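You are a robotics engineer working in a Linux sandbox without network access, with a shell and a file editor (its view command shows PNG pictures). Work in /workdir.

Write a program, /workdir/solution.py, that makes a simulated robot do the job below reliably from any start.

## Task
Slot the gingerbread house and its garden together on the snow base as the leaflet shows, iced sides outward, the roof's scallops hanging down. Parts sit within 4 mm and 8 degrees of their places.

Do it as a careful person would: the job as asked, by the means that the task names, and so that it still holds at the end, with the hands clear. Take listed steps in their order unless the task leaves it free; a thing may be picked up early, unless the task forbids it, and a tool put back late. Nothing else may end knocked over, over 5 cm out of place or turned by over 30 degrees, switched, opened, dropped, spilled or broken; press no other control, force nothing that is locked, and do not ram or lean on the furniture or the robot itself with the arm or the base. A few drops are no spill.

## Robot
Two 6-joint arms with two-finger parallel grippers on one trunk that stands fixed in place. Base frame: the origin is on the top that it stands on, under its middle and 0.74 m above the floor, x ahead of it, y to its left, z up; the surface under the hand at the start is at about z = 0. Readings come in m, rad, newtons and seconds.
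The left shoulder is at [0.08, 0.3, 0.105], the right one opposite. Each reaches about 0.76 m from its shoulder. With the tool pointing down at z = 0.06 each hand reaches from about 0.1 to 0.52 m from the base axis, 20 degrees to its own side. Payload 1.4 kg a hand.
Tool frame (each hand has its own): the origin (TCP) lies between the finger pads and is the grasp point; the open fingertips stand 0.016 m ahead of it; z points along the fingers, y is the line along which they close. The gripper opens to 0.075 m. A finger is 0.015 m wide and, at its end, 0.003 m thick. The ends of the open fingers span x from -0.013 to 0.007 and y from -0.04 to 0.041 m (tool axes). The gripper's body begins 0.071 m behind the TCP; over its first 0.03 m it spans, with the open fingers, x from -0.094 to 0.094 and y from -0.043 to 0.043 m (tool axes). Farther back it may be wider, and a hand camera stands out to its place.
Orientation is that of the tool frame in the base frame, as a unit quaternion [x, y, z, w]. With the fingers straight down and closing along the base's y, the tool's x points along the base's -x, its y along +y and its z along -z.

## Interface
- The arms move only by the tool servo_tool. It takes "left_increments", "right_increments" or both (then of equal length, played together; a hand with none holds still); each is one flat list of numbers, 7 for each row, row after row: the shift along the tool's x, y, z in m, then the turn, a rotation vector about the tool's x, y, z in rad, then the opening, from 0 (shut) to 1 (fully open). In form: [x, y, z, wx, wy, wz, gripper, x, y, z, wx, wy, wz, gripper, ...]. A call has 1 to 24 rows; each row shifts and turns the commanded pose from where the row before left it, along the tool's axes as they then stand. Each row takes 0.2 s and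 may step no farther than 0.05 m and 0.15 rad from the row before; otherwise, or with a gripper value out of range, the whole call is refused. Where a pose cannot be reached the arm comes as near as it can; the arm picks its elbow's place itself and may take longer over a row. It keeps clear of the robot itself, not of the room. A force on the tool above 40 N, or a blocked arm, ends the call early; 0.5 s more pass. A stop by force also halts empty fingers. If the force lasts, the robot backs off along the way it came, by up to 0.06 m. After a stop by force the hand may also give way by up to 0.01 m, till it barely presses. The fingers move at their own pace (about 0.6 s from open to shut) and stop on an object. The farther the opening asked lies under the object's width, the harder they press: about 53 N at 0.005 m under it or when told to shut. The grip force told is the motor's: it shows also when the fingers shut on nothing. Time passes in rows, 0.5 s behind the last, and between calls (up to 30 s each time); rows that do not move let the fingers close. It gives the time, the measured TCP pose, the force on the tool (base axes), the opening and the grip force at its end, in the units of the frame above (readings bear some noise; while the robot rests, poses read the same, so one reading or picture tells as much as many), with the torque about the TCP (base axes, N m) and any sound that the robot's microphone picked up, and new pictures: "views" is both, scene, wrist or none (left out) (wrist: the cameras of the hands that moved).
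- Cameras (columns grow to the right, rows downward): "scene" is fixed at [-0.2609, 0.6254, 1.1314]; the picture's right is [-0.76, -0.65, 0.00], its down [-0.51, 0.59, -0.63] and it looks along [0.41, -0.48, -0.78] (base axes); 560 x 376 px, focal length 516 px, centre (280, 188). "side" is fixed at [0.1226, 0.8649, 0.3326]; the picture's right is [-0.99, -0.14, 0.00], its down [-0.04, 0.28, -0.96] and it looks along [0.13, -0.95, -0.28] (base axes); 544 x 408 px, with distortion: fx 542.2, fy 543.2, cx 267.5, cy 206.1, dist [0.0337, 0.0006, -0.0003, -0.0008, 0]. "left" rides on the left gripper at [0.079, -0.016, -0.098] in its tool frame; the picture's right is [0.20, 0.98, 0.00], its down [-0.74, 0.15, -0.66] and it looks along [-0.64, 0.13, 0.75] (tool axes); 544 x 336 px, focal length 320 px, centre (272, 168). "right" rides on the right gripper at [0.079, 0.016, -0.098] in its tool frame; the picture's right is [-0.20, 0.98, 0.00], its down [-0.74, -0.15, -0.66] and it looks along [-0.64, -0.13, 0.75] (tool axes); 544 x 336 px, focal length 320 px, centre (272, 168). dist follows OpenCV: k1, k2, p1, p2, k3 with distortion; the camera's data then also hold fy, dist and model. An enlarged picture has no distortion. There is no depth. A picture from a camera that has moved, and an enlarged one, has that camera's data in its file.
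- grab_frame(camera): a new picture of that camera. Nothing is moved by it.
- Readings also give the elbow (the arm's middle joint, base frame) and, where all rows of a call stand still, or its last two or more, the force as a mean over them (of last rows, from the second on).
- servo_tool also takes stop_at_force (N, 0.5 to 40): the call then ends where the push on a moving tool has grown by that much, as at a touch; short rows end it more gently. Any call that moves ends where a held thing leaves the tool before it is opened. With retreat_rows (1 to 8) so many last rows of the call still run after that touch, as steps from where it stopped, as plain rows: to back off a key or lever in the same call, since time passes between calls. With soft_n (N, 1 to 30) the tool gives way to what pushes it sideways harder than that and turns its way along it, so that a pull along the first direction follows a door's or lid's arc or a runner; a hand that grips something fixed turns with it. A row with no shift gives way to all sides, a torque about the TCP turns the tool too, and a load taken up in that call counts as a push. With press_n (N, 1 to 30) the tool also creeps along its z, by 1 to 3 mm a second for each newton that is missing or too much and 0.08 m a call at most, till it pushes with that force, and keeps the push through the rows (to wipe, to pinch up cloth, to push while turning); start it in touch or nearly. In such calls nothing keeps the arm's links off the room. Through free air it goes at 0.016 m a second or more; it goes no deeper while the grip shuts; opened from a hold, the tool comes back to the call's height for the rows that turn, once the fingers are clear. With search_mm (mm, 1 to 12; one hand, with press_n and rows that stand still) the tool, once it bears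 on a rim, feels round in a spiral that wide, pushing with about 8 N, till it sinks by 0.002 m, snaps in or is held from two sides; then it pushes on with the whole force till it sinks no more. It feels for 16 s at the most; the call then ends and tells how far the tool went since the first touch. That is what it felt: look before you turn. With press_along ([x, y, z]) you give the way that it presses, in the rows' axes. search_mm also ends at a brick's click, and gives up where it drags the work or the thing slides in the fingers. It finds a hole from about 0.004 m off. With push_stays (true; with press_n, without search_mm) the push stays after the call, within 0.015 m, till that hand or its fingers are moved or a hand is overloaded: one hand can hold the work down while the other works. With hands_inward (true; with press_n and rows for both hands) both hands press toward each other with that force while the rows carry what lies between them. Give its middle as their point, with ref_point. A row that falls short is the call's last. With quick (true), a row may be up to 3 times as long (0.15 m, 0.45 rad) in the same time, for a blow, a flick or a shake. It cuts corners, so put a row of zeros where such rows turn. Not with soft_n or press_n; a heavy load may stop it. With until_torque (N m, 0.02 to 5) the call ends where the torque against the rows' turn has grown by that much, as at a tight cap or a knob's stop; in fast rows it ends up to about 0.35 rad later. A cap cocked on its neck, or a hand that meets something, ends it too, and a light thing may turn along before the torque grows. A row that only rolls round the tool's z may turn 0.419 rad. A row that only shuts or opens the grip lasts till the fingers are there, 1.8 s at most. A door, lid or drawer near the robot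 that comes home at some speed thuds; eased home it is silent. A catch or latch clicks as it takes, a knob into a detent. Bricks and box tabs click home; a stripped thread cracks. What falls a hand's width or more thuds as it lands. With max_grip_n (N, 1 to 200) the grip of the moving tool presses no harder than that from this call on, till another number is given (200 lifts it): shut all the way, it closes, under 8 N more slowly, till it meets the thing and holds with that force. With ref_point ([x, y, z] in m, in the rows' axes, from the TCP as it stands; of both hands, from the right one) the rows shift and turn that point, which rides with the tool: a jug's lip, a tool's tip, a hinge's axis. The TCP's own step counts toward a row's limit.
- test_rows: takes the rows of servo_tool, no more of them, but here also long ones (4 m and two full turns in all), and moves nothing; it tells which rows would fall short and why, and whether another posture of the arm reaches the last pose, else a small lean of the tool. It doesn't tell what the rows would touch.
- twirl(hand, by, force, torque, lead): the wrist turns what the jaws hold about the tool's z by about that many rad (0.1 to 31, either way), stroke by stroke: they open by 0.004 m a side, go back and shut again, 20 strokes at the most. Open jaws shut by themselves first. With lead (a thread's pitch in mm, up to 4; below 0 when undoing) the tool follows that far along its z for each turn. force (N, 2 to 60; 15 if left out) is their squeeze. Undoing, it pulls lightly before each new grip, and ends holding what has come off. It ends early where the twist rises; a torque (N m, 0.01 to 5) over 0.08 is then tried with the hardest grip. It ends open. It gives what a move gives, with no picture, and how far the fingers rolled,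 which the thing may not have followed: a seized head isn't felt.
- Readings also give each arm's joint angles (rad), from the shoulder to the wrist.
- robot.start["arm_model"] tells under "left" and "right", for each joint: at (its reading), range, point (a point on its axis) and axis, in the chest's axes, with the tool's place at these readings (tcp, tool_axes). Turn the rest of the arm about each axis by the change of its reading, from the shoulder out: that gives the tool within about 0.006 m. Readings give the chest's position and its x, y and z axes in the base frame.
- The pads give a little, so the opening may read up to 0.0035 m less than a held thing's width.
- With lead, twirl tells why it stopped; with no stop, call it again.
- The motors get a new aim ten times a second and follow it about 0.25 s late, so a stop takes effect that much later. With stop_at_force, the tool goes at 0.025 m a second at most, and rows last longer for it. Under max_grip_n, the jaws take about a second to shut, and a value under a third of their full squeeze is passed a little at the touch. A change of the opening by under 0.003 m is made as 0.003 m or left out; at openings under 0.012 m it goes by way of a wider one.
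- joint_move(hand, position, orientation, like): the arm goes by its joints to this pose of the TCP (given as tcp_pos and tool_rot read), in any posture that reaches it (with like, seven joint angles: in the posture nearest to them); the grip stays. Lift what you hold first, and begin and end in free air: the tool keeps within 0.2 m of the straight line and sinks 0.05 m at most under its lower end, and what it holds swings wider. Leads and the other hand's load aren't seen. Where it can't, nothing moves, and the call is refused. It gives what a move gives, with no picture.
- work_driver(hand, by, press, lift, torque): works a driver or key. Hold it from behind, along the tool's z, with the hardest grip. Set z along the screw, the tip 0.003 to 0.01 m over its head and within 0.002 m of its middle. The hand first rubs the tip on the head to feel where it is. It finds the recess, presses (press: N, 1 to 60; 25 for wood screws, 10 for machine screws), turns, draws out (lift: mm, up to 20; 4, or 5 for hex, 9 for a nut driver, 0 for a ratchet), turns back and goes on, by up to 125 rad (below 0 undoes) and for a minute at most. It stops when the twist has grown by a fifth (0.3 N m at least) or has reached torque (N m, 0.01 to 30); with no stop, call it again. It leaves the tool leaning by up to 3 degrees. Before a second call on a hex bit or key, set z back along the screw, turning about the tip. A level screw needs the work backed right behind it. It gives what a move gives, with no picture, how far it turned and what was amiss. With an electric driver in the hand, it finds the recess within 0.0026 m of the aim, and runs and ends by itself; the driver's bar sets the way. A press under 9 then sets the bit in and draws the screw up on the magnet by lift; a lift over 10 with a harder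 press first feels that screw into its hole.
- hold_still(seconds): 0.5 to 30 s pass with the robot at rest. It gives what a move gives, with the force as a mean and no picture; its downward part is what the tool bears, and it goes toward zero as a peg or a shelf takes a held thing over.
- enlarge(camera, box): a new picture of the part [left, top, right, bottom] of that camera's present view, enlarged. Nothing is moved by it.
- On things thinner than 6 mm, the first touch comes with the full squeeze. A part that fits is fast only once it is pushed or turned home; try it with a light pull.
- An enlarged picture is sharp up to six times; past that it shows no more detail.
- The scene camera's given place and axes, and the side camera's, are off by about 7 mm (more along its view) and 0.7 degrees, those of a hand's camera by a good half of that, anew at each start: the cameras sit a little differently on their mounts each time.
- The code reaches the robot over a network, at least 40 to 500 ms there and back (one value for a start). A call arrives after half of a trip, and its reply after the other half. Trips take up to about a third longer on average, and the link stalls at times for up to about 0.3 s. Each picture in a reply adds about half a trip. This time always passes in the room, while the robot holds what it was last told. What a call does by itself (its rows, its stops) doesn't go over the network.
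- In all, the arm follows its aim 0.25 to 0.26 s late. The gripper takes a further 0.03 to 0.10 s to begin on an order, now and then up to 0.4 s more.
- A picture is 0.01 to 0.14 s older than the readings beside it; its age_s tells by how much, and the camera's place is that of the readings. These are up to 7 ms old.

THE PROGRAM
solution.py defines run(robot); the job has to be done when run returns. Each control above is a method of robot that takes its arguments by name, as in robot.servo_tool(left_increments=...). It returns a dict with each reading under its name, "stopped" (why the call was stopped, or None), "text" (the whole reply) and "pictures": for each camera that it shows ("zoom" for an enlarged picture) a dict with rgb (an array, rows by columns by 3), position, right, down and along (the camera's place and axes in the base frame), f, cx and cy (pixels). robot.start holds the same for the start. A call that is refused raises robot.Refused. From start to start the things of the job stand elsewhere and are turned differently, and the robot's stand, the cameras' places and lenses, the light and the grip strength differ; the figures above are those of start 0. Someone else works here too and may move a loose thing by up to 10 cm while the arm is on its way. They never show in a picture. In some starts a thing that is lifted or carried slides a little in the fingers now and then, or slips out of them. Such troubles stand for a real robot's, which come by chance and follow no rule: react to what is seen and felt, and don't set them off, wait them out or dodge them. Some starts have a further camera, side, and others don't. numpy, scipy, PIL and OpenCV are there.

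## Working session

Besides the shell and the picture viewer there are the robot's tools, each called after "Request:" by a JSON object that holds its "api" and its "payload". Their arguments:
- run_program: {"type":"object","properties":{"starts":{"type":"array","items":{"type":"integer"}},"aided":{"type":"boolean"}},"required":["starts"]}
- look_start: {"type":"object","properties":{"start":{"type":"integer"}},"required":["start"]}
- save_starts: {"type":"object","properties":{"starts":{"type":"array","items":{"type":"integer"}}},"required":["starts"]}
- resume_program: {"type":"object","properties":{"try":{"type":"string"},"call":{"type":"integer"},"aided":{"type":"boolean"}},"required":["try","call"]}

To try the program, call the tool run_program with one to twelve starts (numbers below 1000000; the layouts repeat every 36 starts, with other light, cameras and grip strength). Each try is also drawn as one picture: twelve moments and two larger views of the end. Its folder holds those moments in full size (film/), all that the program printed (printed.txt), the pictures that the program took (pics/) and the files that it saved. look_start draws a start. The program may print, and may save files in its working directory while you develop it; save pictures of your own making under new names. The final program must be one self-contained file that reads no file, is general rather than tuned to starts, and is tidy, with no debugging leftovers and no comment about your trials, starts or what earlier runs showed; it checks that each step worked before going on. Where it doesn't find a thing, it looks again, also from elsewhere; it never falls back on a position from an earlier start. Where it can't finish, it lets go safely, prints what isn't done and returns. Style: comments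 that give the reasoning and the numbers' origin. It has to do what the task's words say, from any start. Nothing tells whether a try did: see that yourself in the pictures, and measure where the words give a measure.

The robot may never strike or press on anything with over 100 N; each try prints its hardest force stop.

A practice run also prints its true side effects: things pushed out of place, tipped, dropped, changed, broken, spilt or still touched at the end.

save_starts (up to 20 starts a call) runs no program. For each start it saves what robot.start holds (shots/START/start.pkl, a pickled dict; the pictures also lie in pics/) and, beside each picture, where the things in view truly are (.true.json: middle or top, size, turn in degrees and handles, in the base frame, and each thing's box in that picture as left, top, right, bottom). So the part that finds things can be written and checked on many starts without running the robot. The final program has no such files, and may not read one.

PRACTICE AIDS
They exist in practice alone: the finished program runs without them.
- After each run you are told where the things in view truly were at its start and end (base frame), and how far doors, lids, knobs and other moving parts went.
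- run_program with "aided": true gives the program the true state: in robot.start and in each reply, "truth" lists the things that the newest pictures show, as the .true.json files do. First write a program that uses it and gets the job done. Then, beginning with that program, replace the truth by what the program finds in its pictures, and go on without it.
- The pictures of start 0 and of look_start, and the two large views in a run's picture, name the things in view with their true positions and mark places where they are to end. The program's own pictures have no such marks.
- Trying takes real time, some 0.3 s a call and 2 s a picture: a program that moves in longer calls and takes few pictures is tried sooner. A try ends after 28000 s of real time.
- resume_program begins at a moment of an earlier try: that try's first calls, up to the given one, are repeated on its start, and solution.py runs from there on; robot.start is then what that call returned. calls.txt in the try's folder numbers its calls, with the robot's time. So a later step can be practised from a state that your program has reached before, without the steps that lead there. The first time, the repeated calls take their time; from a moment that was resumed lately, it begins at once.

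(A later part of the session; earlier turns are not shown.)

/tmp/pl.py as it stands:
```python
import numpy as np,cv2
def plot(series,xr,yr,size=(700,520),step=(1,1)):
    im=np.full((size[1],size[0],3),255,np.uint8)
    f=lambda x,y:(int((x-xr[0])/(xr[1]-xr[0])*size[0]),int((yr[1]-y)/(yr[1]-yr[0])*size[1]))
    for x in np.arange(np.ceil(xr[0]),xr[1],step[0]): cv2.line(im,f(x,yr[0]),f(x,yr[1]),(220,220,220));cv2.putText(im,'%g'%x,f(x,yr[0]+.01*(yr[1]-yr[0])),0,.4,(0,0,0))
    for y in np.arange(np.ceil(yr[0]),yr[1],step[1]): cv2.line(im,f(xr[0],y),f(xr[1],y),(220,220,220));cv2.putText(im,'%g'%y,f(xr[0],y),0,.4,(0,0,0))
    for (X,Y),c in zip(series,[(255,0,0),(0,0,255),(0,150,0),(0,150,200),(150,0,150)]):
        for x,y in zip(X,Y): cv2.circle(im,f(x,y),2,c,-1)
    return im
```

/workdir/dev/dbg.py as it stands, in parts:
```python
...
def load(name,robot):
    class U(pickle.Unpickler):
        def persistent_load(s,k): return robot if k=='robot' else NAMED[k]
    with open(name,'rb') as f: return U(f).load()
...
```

View /workdir/start0/pics/000_scene.png

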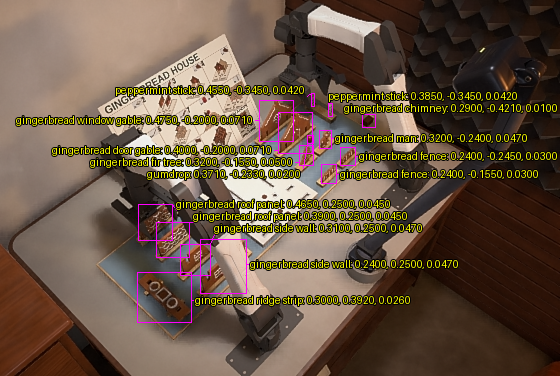

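```bash
cd /workdir/dev; cat > /tmp/an.py <<'E'
import pickle,numpy as np,sys
sys.path.insert(0,'/tmp');sys.path.insert(0,'/workdir/dev')
np.set_printoptions(precision=1,suppress=True,linewidth=200)
from pl import plot
import cv2
ims=[]
for j in range(6):
    S=[]
    for st in (4,11):
        o=pickle.load(open(f'/workdir/runs/030_start{st}/o.pkl','rb'))
        for R in (0,1):
            d=[x for x in o if x[0]==R]
            q0=np.array([x[2] for x in d])[:,j]*1e3;c=np.array([x[3] for x in d])[:,j]*1e3;q1=np.array([x[4] for x in d])[:,j]*1e3
            # residual lead after move vs moved
            S.append((q1-q0,c-q1))
            if st==4 and R==0 and j in (0,3):
                print(j);print(np.c_[[x[1] for x in d],c-q0,q1-q0,c-q1,q1-q0[0]][:45].T)
    ims.append(plot(S,(-20,20),(-35,35),(520,420),(5,5)))
cv2.imwrite('/tmp/a.png',np.vstack([np.hstack(ims[:3]),np.hstack(ims[3:])]))
E
python3 /tmp/an.py
```

```text
0
[[  0.    1.    0.    1.    0.    1.    0.    1.    0.    1.    0.    1.    0.    1.    0.    1.    0.    1.    0.    1.    0.    1.    0.    1.    0.    1.    0.    1.    0.    1.    0.    1.
    0.    1.    0.    1.    0.    1.    0.    1.    0.    1.    0.    1.    0. ]
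 [  0.    0.    5.5   6.7   0.  -17.7 -13.    0.    0.    9.5   0.    0.    3.8  -7.9  17.    0.    7.7  -4.1  15.7   6.   -6.5 -11.1  -9.8   7.4  15.2   7.9   0.   16.5 -18.1   8.5   0.   10.4
    0.   -8.9 -15.9  11.1 -13.7  10.4 -10.4   8.1 -16.6  15.1  -5.5   7.5   0. ]
 [ -1.1  -1.    2.8   0.2  -2.3 -12.1  -5.6   2.5   1.2   3.1   0.   -1.8   1.6  -4.1  10.7  -0.5   3.9  -2.5  10.4   0.7  -3.9  -2.9  -3.5   4.9   7.4   3.1  -1.7   8.5  -9.4   4.7   0.2   4.8
   -0.5  -4.8  -6.9   4.7  -6.5   5.6  -4.9   4.8 -11.4   7.6  -4.9   5.5  -1.6]
 [  1.1   1.    2.7   6.4   2.3  -5.6  -7.4  -2.5  -1.2   6.4  -0.    1.8   2.2  -3.9   6.3   0.5   3.8  -1.6   5.3   5.2  -2.5  -8.2  -6.4   2.5   7.7   4.8   1.7   8.   -8.7   3.8  -0.2   5.6
    0.5  -4.1  -9.    6.4  -7.2   4.7  -5.4   3.2  -5.2   7.5  -0.6   2.    1.6]
 [ -1.1  -2.1   0.7   1.   -1.4 -13.5 -19.1 -16.6 -15.3 -12.2 -12.2 -14.  -12.5 -16.5  -5.8  -6.3  -2.4  -4.9   5.5   6.2   2.3  -0.6  -4.1   0.8   8.3  11.4   9.7  18.2   8.8  13.5  13.6  18.5
   18.   13.2   6.2  11.    4.4  10.    5.1   9.9  -1.5   6.1   1.2   6.7   5.2]]
3
[[  0.    1.    0.    1.    0.    1.    0.    1.    0.    1.    0.    1.    0.    1.    0.    1.    0.    1.    0.    1.    0.    1.    0.    1.    0.    1.    0.    1.    0.    1.    0.    1.
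    0.    1.    0.    1.    0.    1.    0.    1.    0.    1.    0.    1.    0. ]
 [-16.7  22.2  22.4 -25.4  11.8  14.8  15.2   0.    0.   17.4 -16.6  22.2 -18.1 -20.1   0.  -22.7   0.    0.   23.1   0.  -16.3 -25.8  11.9  11.7  24.6  21.1   9.3   0.  -17.2  25.9 -19.8  17.6
    0.    0.  -13.9  15.3   0.   24.9   0.   10.3 -10.9 -20.3 -24.2   0.  -25.2]
 [ -9.4  10.1   5.  -17.4  -1.7   5.5   7.2  -1.1  -0.8   3.8  -0.6   7.4  -3.   -4.8  -4.  -15.5  -1.2  -0.3   6.4   3.9  -8.8 -14.5  -0.1   0.1  14.1  11.4   2.7  -0.6  -2.5  16.   -4.1   1.7
    0.8  -1.   -6.    4.2   0.7  11.4   1.5   1.9  -1.3 -12.9  -4.2  -7.8  -9.5]
 [ -7.3  12.1  17.4  -8.   13.5   9.3   8.    1.1   0.8  13.6 -16.   14.7 -15.1 -15.3   4.   -7.2   1.2   0.3  16.7  -3.9  -7.5 -11.3  12.   11.6  10.5   9.7   6.6   0.6 -14.7   9.9 -15.7  15.9
   -0.8   1.   -7.8  11.1  -0.7  13.4  -1.5   8.4  -9.5  -7.4 -20.    7.8 -15.6]
 [ -9.4   0.7   5.7 -11.7 -13.4  -7.9  -0.7  -1.8  -2.6   1.1   0.5   8.    5.    0.2  -3.8 -19.3 -20.5 -20.8 -14.4 -10.5 -19.2 -33.7 -33.8 -33.7 -19.6  -8.2  -5.4  -6.1  -8.6   7.4   3.2   4.9
    5.7   4.7  -1.3   2.9   3.5  14.9  16.4  18.3  16.9   4.1  -0.1  -7.9 -17.4]]
```

View /tmp/a.png

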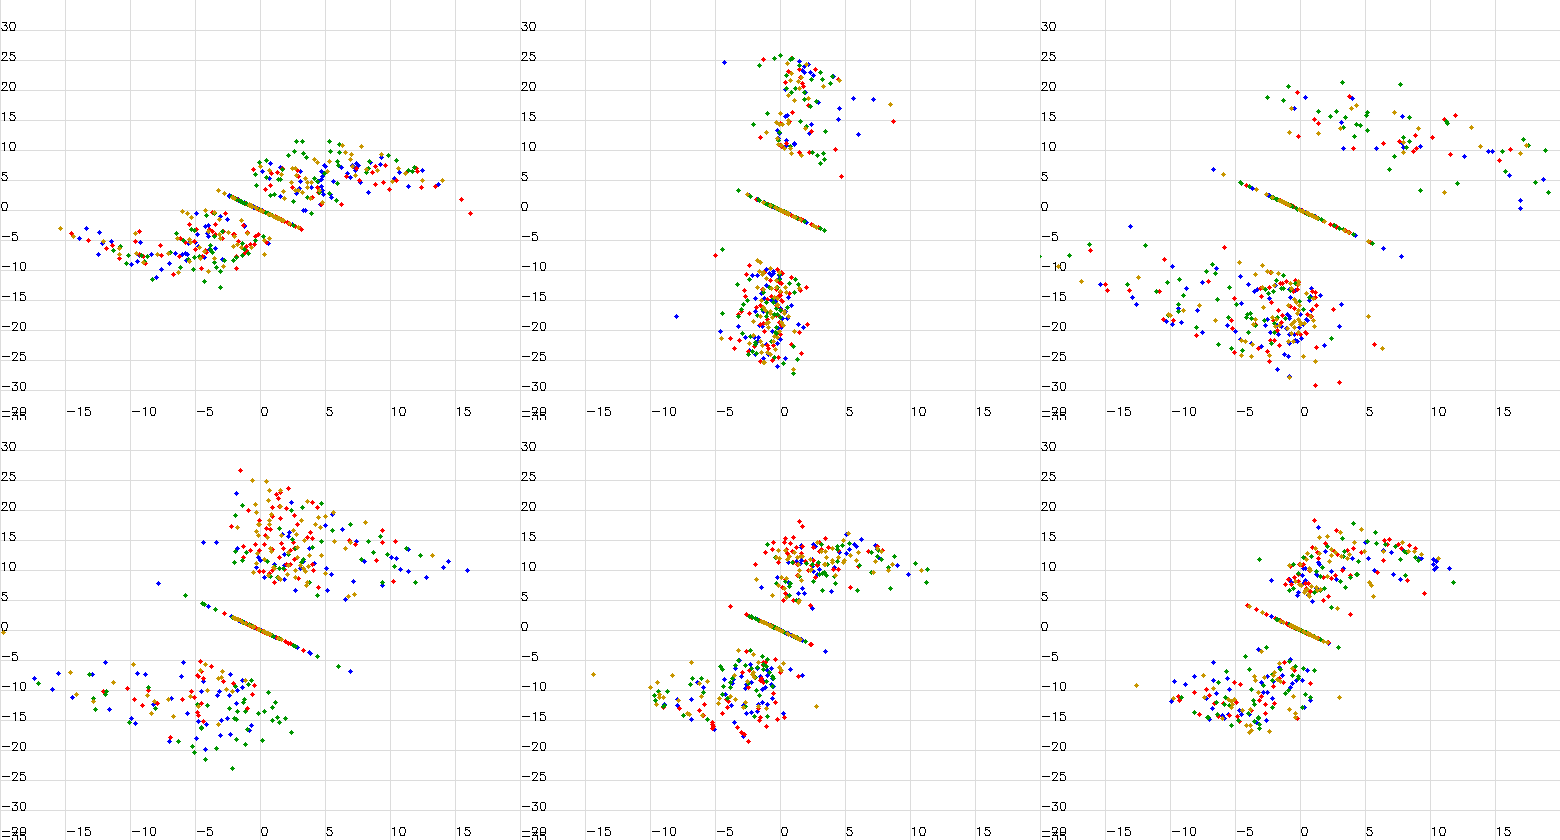

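```bash
cd /workdir/dev; cat > /tmp/an.py <<'E'
import pickle,numpy as np,sys
np.set_printoptions(precision=2,suppress=True,linewidth=200)
D=[]
for st in (4,11):
    o=pickle.load(open(f'/workdir/runs/030_start{st}/o.pkl','rb'))
    for R in (0,1):
        d=[x for x in o if x[0]==R]
        q0=np.array([x[2] for x in d])*1e3;c=np.array([x[3] for x in d])*1e3;q1=np.array([x[4] for x in d])*1e3
        D.append((c-q0,q1-q0,c-q1,np.array([x[1] for x in d])))
F=[6,22,12,11,10,11]
for j in range(6):
    X=[];Y=[]
    for k,(L,M,Rz,mode) in enumerate(D):
        for i in range(2,len(L)):
            l=L[i,j]
            X.append([l,max(l-F[j],0),min(l+F[j],0),Rz[i-1,j],M[i-1,j],Rz[i-2,j],M[i-2,j]]+[M[i,m] if m!=j else 0 for m in range(6)]+[k==m for m in range(4)]);Y.append(M[i,j])
    X=np.array(X,float);Y=np.array(Y)
    for cols in ([0,1,2],[0,1,2,3],[0,1,2,3,4,5,6],list(range(13)),list(range(17))):
        w=np.linalg.lstsq(X[:,cols],Y,rcond=None)[0];print(j,'%.2f'%np.std(Y-X[:,cols]@w),w)
    z=X[:,0]==0
    w=np.linalg.lstsq(X[z][:,3:],Y[z],rcond=None)[0];print('  zero lead: sd %.2f -> %.2f'%(Y[z].std(),np.std(Y[z]-X[z][:,3:]@w)),w)
E
python3 /tmp/an.py
```

```text
0 1.85 [0.29 0.42 0.37]
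0 1.75 [ 0.28  0.44  0.41 -0.11]
0 1.75 [ 0.28  0.44  0.41 -0.09 -0.02 -0.03  0.03]
0 1.73 [ 0.28  0.44  0.41 -0.09 -0.03 -0.03  0.03  0.    0.05  0.01 -0.02 -0.    0.05]
0 1.72 [ 0.28  0.42  0.41 -0.08 -0.03 -0.02  0.02  0.    0.05  0.01 -0.01 -0.    0.05  0.04  0.4  -0.   -0.01]
  zero lead: sd 1.45 -> 1.11 [-0.12 -0.03 -0.06  0.02  0.    0.07 -0.   -0.02  0.04  0.05 -0.17  0.34 -0.06  0.19]
1 1.44 [0.05 0.39 0.12]
1 1.39 [ 0.05  0.32  0.12 -0.03]
1 1.36 [ 0.05  0.35  0.11 -0.02 -0.16 -0.01 -0.05]
1 1.25 [ 0.05  0.41  0.15 -0.02 -0.15 -0.   -0.05 -0.04 -0.   -0.06  0.03 -0.03 -0.04]
1 1.24 [ 0.06  0.31  0.18 -0.01 -0.18 -0.   -0.08 -0.04 -0.   -0.06  0.04 -0.03 -0.04  0.26  0.35  0.17  0.27]
  zero lead: sd 1.19 -> 0.81 [-0.03 -0.17 -0.01 -0.02 -0.04 -0.   -0.05  0.06 -0.02 -0.04 -0.12  0.35  0.12  0.01]
2 3.80 [-0.04  1.11  0.52]
2 3.80 [-0.04  1.11  0.52  0.01]
2 3.77 [-0.03  1.09  0.52 -0.02  0.07  0.   -0.05]
2 3.63 [-0.03  1.09  0.48 -0.01  0.08  0.   -0.05  0.02 -0.39 -0.   -0.12  0.01  0.03]
2 3.56 [-0.01  1.05  0.46  0.01  0.07  0.02 -0.06  0.02 -0.4  -0.   -0.12  0.01  0.03  0.97  0.68 -0.85  0.7 ]
  zero lead: sd 2.33 -> 1.69 [ 0.01  0.04  0.   -0.06  0.06 -0.71 -0.   -0.07 -0.05 -0.09  0.38  0.15  0.2  -0.21]
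3 3.14 [0.08 0.33 0.6 ]
3 3.13 [0.08 0.33 0.6  0.01]
3 3.10 [ 0.09  0.31  0.56  0.    0.06 -0.04  0.01]
3 2.87 [ 0.11  0.29  0.55 -0.01  0.08 -0.04  0.01  0.04  0.26 -0.15 -0.   -0.01 -0.03]
3 2.74 [ 0.12  0.3   0.55  0.02  0.03 -0.01 -0.02  0.04  0.26 -0.15  0.   -0.01 -0.03  0.44 -1.19  0.93 -1.32]
  zero lead: sd 2.10 -> 1.70 [ 0.06  0.01 -0.04  0.06 -0.09  0.18 -0.04  0.   -0.1   0.05 -0.32 -0.47 -0.39 -0.8 ]
4 1.72 [0.09 0.44 0.46]
4 1.72 [ 0.09  0.44  0.46 -0.01]
4 1.72 [ 0.1   0.43  0.46 -0.   -0.01 -0.01  0.04]
4 1.71 [ 0.1   0.43  0.45 -0.   -0.   -0.01  0.04  0.02  0.01  0.    0.01  0.    0.01]
4 1.69 [ 0.1   0.46  0.42  0.   -0.02 -0.01  0.02  0.02  0.01  0.    0.01  0.    0.02  0.05 -0.34 -0.24 -0.53]
  zero lead: sd 1.29 -> 1.21 [ 0.01 -0.03 -0.    0.03 -0.   -0.03  0.04  0.01  0.    0.05  0.36 -0.46  0.02  0.15]
5 1.67 [0.11 0.51 0.46]
5 1.64 [0.11 0.49 0.46 0.04]
5 1.62 [ 0.11  0.5   0.46  0.04  0.01 -0.03  0.01]
5 1.60 [ 0.11  0.49  0.47  0.03  0.01 -0.03  0.02  0.02  0.08 -0.01 -0.04 -0.02  0.  ]
5 1.59 [ 0.12  0.5   0.43  0.04  0.   -0.03  0.01  0.02  0.08 -0.01 -0.04 -0.02  0.   -0.17 -0.4  -0.   -0.23]
  zero lead: sd 1.26 -> 1.14 [ 0.02  0.03 -0.01 -0.03  0.    0.09 -0.02 -0.04  0.    0.   -0.04 -0.2  -0.03  0.03]
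```

```bash
cd /workdir
sed -n '/^def main/,$p' runs/029_start4/solution.py; head -30 runs/029_start4/log.txt; sed -n '/^def main/,$p' runs/028_start4/solution.py;  head -30 runs/028_start4/log.txt; sed -n '/^def main/,$p' runs/027_start4/solution.py
```

```text
def main(robot):
    cell=resume('/workdir/runs/027_start4/c_a.pkl',robot);L,R=cell.arms['left'],cell.arms['right']
    rng=np.random.default_rng(1)
    def g(A,*ws,mv=False,**k):
        A.grip=ws[-1]/75;h=A.hand;t=robot.last.get('t',0) if robot.last else 0
        r=robot.servo_tool(**{h+'_increments':sum([[0,0,.0002*mv*(-1)**i,0,0,0,w/75] for i,w in enumerate(ws)],[])},**k)
        A.read(r)
        if r['stopped']: A.command=A.measured
        return round(r[h+'_opening']*1e3,1),r[h+'_finger_force'],'crash' in r['text'],round(r['t']-t,1)
    def pinch(A,want):
        x0=A.opening*1e3;aim=2*x0+2*round((want-2*x0)/2);w1=aim+.5;w2=min(w1+.85,7.3)
        a=g(A,w1,w2,mv=True)
        return a,'%.1f:%.1f>%.1f/%.1f(%.1f)%s'%(x0,aim,a[0],a[1],a[3],'CRASH'*a[2])
    def go(A,part,G,op):
        g(A,op,max_grip_n=200)
        cell.travel(A,A.joints(part.T@G@shift(0,0,-.05)),.015)
        cell.fit([cell.picture(A.hand)]);A.slide(part.T@G@shift(0,0,-.035));cell.fit([cell.picture(A.hand)])
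        A.slide(part.T@G);say(part.name,'miss',A.settle(part.T@G,np.zeros(3))*1e3);A.relax()
    def leave(A):
        g(A,14,max_grip_n=200);A.slide(A.tool()@shift(0,0,-.04))
    P=cell.parts
    G=shift(0,0,.056)@turn(2,-np.pi/2)@turn(1,.25)@DOWN@shift(0,0,-.007)
    out=[]
    for want in [6]*8+[5.5]*4+[5]*4+[4.5]*4+[4]*4:
        g(L,17);a,s=pinch(L,want);out.append(s+' %.1f/%.1f'%g(L,L.grip*75)[:2])
        if a[2]: break
    say('ramp',*out);leave(L)
    for part,sc in ((P[1],.8),(P[2],1.3)):
        go(L,part,G,17);out=[]
        for k in range(30):
            g(L,19);L.slide(part.T@G@screw(sc*rng.normal(size=6)*[.001,.001,.001,.012,.012,.012]));L.relax()
            T=L.tool();a,s=pinch(L,5.9);out.append('[%.1f %.1f]'%(move(inv(part.T@G)@T,np.array([0,0,.055]))[1]*1e3,twist(inv(T)@L.tool())[1]*1e3)+s)
            if a[2]: break
        say(*out);leave(L)
run=guarded(main)
[91 187] ramp 15.6:5.2>6.8/7.6(1.3) 6.8/8.1 16.7:5.4>6.8/6.6(1.3) 6.8/6.4 16.7:5.4>6.8/6.4(1.2) 6.8/6.4 16.7:5.4>6.8/5.5(1.2) 6.8/6.3 16.7:5.4>6.8/5.9(1.3) 6.8/6.6 16.7:5.4>6.8/6.5(1.3) 6.8/6.4 16.7:5.4>6.8/6.8(1.3) 6.8/5.8 16.7:5.4>6.8/6.6(1.2) 6.8/6.1 16.7:5.4>6.8/6.7(1.3) 6.8/5.9 16.7:5.4>6.8/6.9(1.2) 6.8/6.3 16.7:5.4>6.8/6.4(1.3) 6.8/6.1 16.7:5.4>6.8/6.4(1.3) 6.8/6.2 16.7:5.4>6.8/6.9(1.3) 6.8/6.3 16.7:5.4>6.8/6.3(1.2) 6.8/6.2 16.7:5.4>6.8/5.8(1.2) 6.8/6.4 16.7:5.4>6.8/6.3(1.3) 6.8/6.1 16.7:5.4>6.8/5.8(1.3) 6.8/6.7 16.7:5.4>6.8/6.3(1.3) 6.8/6.4 16.7:5.4>6.8/6.4(1.3) 6.8/6.2 16.7:5.4>6.8/6.2(1.2) 6.8/6.3 16.7:3.4>6.6/15.8(1.3) 6.6/15.7 16.5:5.0>6.8/8.2(1.3) 6.8/8.6 16.7:3.4>6.6/16.4(1.3) 6.6/15.8 16.5:5.0>6.8/8.1(1.3) 6.8/8.9
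[96 200] fit 1 0.1s | left f320 479 0.83 d[ 0.2 -0.4  0.3  1.9  0.8 -1.7]
[98 202] fit 2 0.1s | left f320 481 0.86 d[-0.1 -0.2  0.  -0.1  0.1 -0.4]
[100 206] wall miss [ 0.7 -0.4 -0.2  1.7  4.8 -0.1]
[221 449] [-0.0 -0.1]19.8:5.6>6.8/6.9(1.3) [0.7 -0.1]18.7:5.4>6.8/6.6(1.3) [-1.5 0.2]18.7:5.4>6.8/6.4(1.5) [-0.3 -0.0]18.7:5.4>6.8/6.3(1.3) [-1.5 0.4]18.7:5.4>6.8/6.6(1.3) [-3.2 1.0]18.7:5.4>6.8/6.2(1.2) [-2.5 0.9]18.7:5.4>6.8/6.1(1.3) [-3.2 1.0]18.9:5.8>6.8/6.3(1.3) [1.6 -0.6]18.9:5.8>6.8/6.1(1.5) [-1.0 -0.1]18.9:5.8>6.8/5.7(1.3) [0.3 0.0]18.7:5.4>6.8/6.3(1.2) [-1.5 0.3]18.7:5.4>6.8/5.8(1.3) [0.3 -0.3]18.7:5.4>6.8/6.4(1.3) [-0.2 -0.1]18.9:5.8>6.8/5.6(1.2) [-1.2 0.1]18.7:5.4>6.8/6.5(1.3) [1.1 -0.7]18.7:5.4>6.8/6.7(1.2) [-1.4 -0.0]18.9:5.8>6.8/5.5(1.1) [1.0 -0.6]18.9:5.8>6.8/6.5(1.3) [-2.2 0.5]18.9:5.8>6.8/6.5(1.3) [0.8 -0.0]18.9:5.8>6.8/6.0(1.3) [-3.0 0.9]18.7:5.4>6.8/6.4(1.3) [-0.1 -0.1]18.9:5.8>6.8/6.2(1.3) [-0.3 -0.0]18.7:5.4>6.8/6.2(1.2) [-2.8 1.1]18.7:5.4>6.8/6.5(1.3) [-1.2 0.2]18.7:5.4>6.8/6.3(1.3) [-1.0 0.3]18.7:5.4>6.8/6.5(1.1) [-1.5 0.5]18.9:5.8>6.8/5.5(1.3) [-2.3 0.7]18.7:5.4>6.8/6.8(1.3) [-1.2 -0.0]18.7:5.4>6.8/5.4(1.4) [0.2 -0.1]18.7:5.4>6.8/6.9(1.2)
[226 460] fit 3 0.1s | left f320 480 0.73 d[ 0.2 -0.3 -0.4 -0.4 -1.  -0.2]
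[228 462] fit 4 0.1s | left f320 483 0.74 d[ 0.2 -0.  -0.1 -0.4 -1.3 -1.1]
[230 465] roof miss [ 0.4  0.8 -0.1 -0.2  3.9 -3.4]
[351 720] [-3.6 1.6]19.8:5.6>7.0/7.3(1.3) [-0.7 0.1]18.9:5.8>6.8/5.3(1.3) [-3.8 2.1]18.9:5.8>6.8/5.8(1.3) [-3.7 2.1]18.9:5.8>6.8/5.7(1.3) [-3.6 1.5]18.9:5.8>6.8/6.6(1.2) [-1.5 0.5]18.9:5.8>6.8/6.2(1.3) [-2.2 1.2]18.9:5.8>6.8/6.0(1.3) [-1.0 0.5]18.9:5.8>6.8/5.9(1.2) [-1.6 0.8]18.9:5.8>6.8/6.2(1.2) [-0.7 0.1]18.9:5.8>6.8/5.8(1.3) [-0.6 -0.1]18.9:5.8>6.8/5.4(1.3) [0.5 -0.1]18.9:5.8>6.8/6.0(1.1) [-1.8 0.3]18.7:5.4>6.8/6.0(1.3) [-1.6 0.3]18.9:5.8>6.8/6.1(1.3) [-3.0 1.0]18.9:5.8>6.8/6.2(1.3) [-2.2 0.6]18.9:5.8>7.0/6.4(1.3) [-1.8 0.1]18.9:5.8>6.8/5.5(1.1) [0.7 -0.3]18.9:5.8>6.8/5.6(1.3) [-2.8 0.9]18.9:5.8>6.8/6.5(1.3) [-1.6 0.4]18.9:5.8>6.8/5.5(1.3) [-0.1 0.1]18.9:5.8>6.8/6.0(1.3) [-0.6 0.5]18.7:5.4>6.8/6.4(1.2) [-1.8 0.4]18.9:5.8>6.8/5.9(1.2) [1.4 -0.4]18.9:5.8>6.8/6.1(1.3) [-4.5 2.3]18.9:5.8>6.8/6.2(1.3) [-1.4 0.3]18.9:5.8>6.8/5.9(1.2) [1.3 0.1]18.9:5.8>6.8/5.9(1.3) [-2.4 0.8]18.9:5.8>6.8/6.1(1.3) [0.9 -0.1]18.9:5.8>6.8/5.7(1.3) [-1.9 0.5]18.9:5.8>6.8/6.8(1.3)
def main(robot):
    rng=np.random.default_rng(3)
    def g(a,b):
        r=robot.servo_tool(right_increments=[0]*6+[b/75],left_increments=[0]*6+[a/75])
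        return r['left_opening']*1e3,r['right_opening']*1e3,r['t']
    out=[]
    for k in range(130):
        for w in (rng.uniform(9.5,18,2),rng.uniform(6,7.6,2)):
            w=w.round(2);out.append([*w,*g(*w)])
    np.save('g.npy',out)
run=guarded(main)
def main(robot):
    cell=Cell(robot);cell.wake();L,R=cell.arms['left'],cell.arms['right']
    rng=np.random.default_rng(1)
    def g(A,*ws,**k):
        A.grip=ws[-1]/75;h=A.hand;t=robot.last.get('t',0)
        r=robot.servo_tool(**{h+'_increments':sum([[0,0,0,0,0,0,w/75] for w in ws],[])},**k)
        A.read(r)
        if r['stopped']: A.command=A.measured
        return round(r[h+'_opening']*1e3,1),r[h+'_finger_force'],'crash' in r['text'],round(r['t']-t,1)
    def go(A,part,G,op):
        g(A,op,max_grip_n=200)
        cell.travel(A,A.joints(part.T@G@shift(0,0,-.05)),.015)
        cell.fit([cell.picture(A.hand)]);A.slide(part.T@G@shift(0,0,-.035));cell.fit([cell.picture(A.hand)])
        A.slide(part.T@G);say(part.name,'miss',A.settle(part.T@G,np.zeros(3))*1e3);A.relax()
    def leave(A):
        g(A,14,max_grip_n=200);A.slide(A.tool()@shift(0,0,-.04))
    P=cell.parts
    G=shift(0,0,.056)@turn(2,-np.pi/2)@turn(1,.25)@DOWN@shift(0,0,-.007)
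    go(L,P[0],G,16);checkpoint(cell,'a')
    out=[]
    for k in range(30):
        g(L,14);a=g(L,7.0);out.append('%.1f/%.1f'%a[:2])
        if a[2]: break
    say('still',*out);leave(L)
    go(L,P[1],G,16)
    for d in range(4,24,1):
        L.slide(shift(d/1e3,0,0)@P[1].T@G);say('push',d,twist(inv(P[1].T@G)@L.tool())*1e3,L.force,robot.last.get('heard'))
        if robot.last.get('heard'): break
        if d%4==0: cv2.imwrite('p%d.jpg'%d,cell.picture('left').rgb[:,:,::-1])
    L.slide(P[1].T@G);leave(L)
    g(L,0.5);T=P[2].T@shift(0,0,.066+.016+.006)@turn(2,-np.pi/2)@turn(1,.1)@DOWN
    cell.travel(L,L.joints(T@shift(0,0,-.02)));cell.fit([cell.picture('left')]);L.slide(T);L.settle(T,np.zeros(3))
    for f in (5,10,15,20,25,30):
        r=robot.servo_tool(left_increments=[0,0,0,0,0,0,0]*10,press_n=f);L.read(r)
        say('press',f,twist(inv(T)@L.tool())*1e3,L.force,r.get('heard'))
        if r.get('heard'): break
run=guarded(main)head: cannot open 'runs/028_start4/log.txt' for reading: No such file or directory
```

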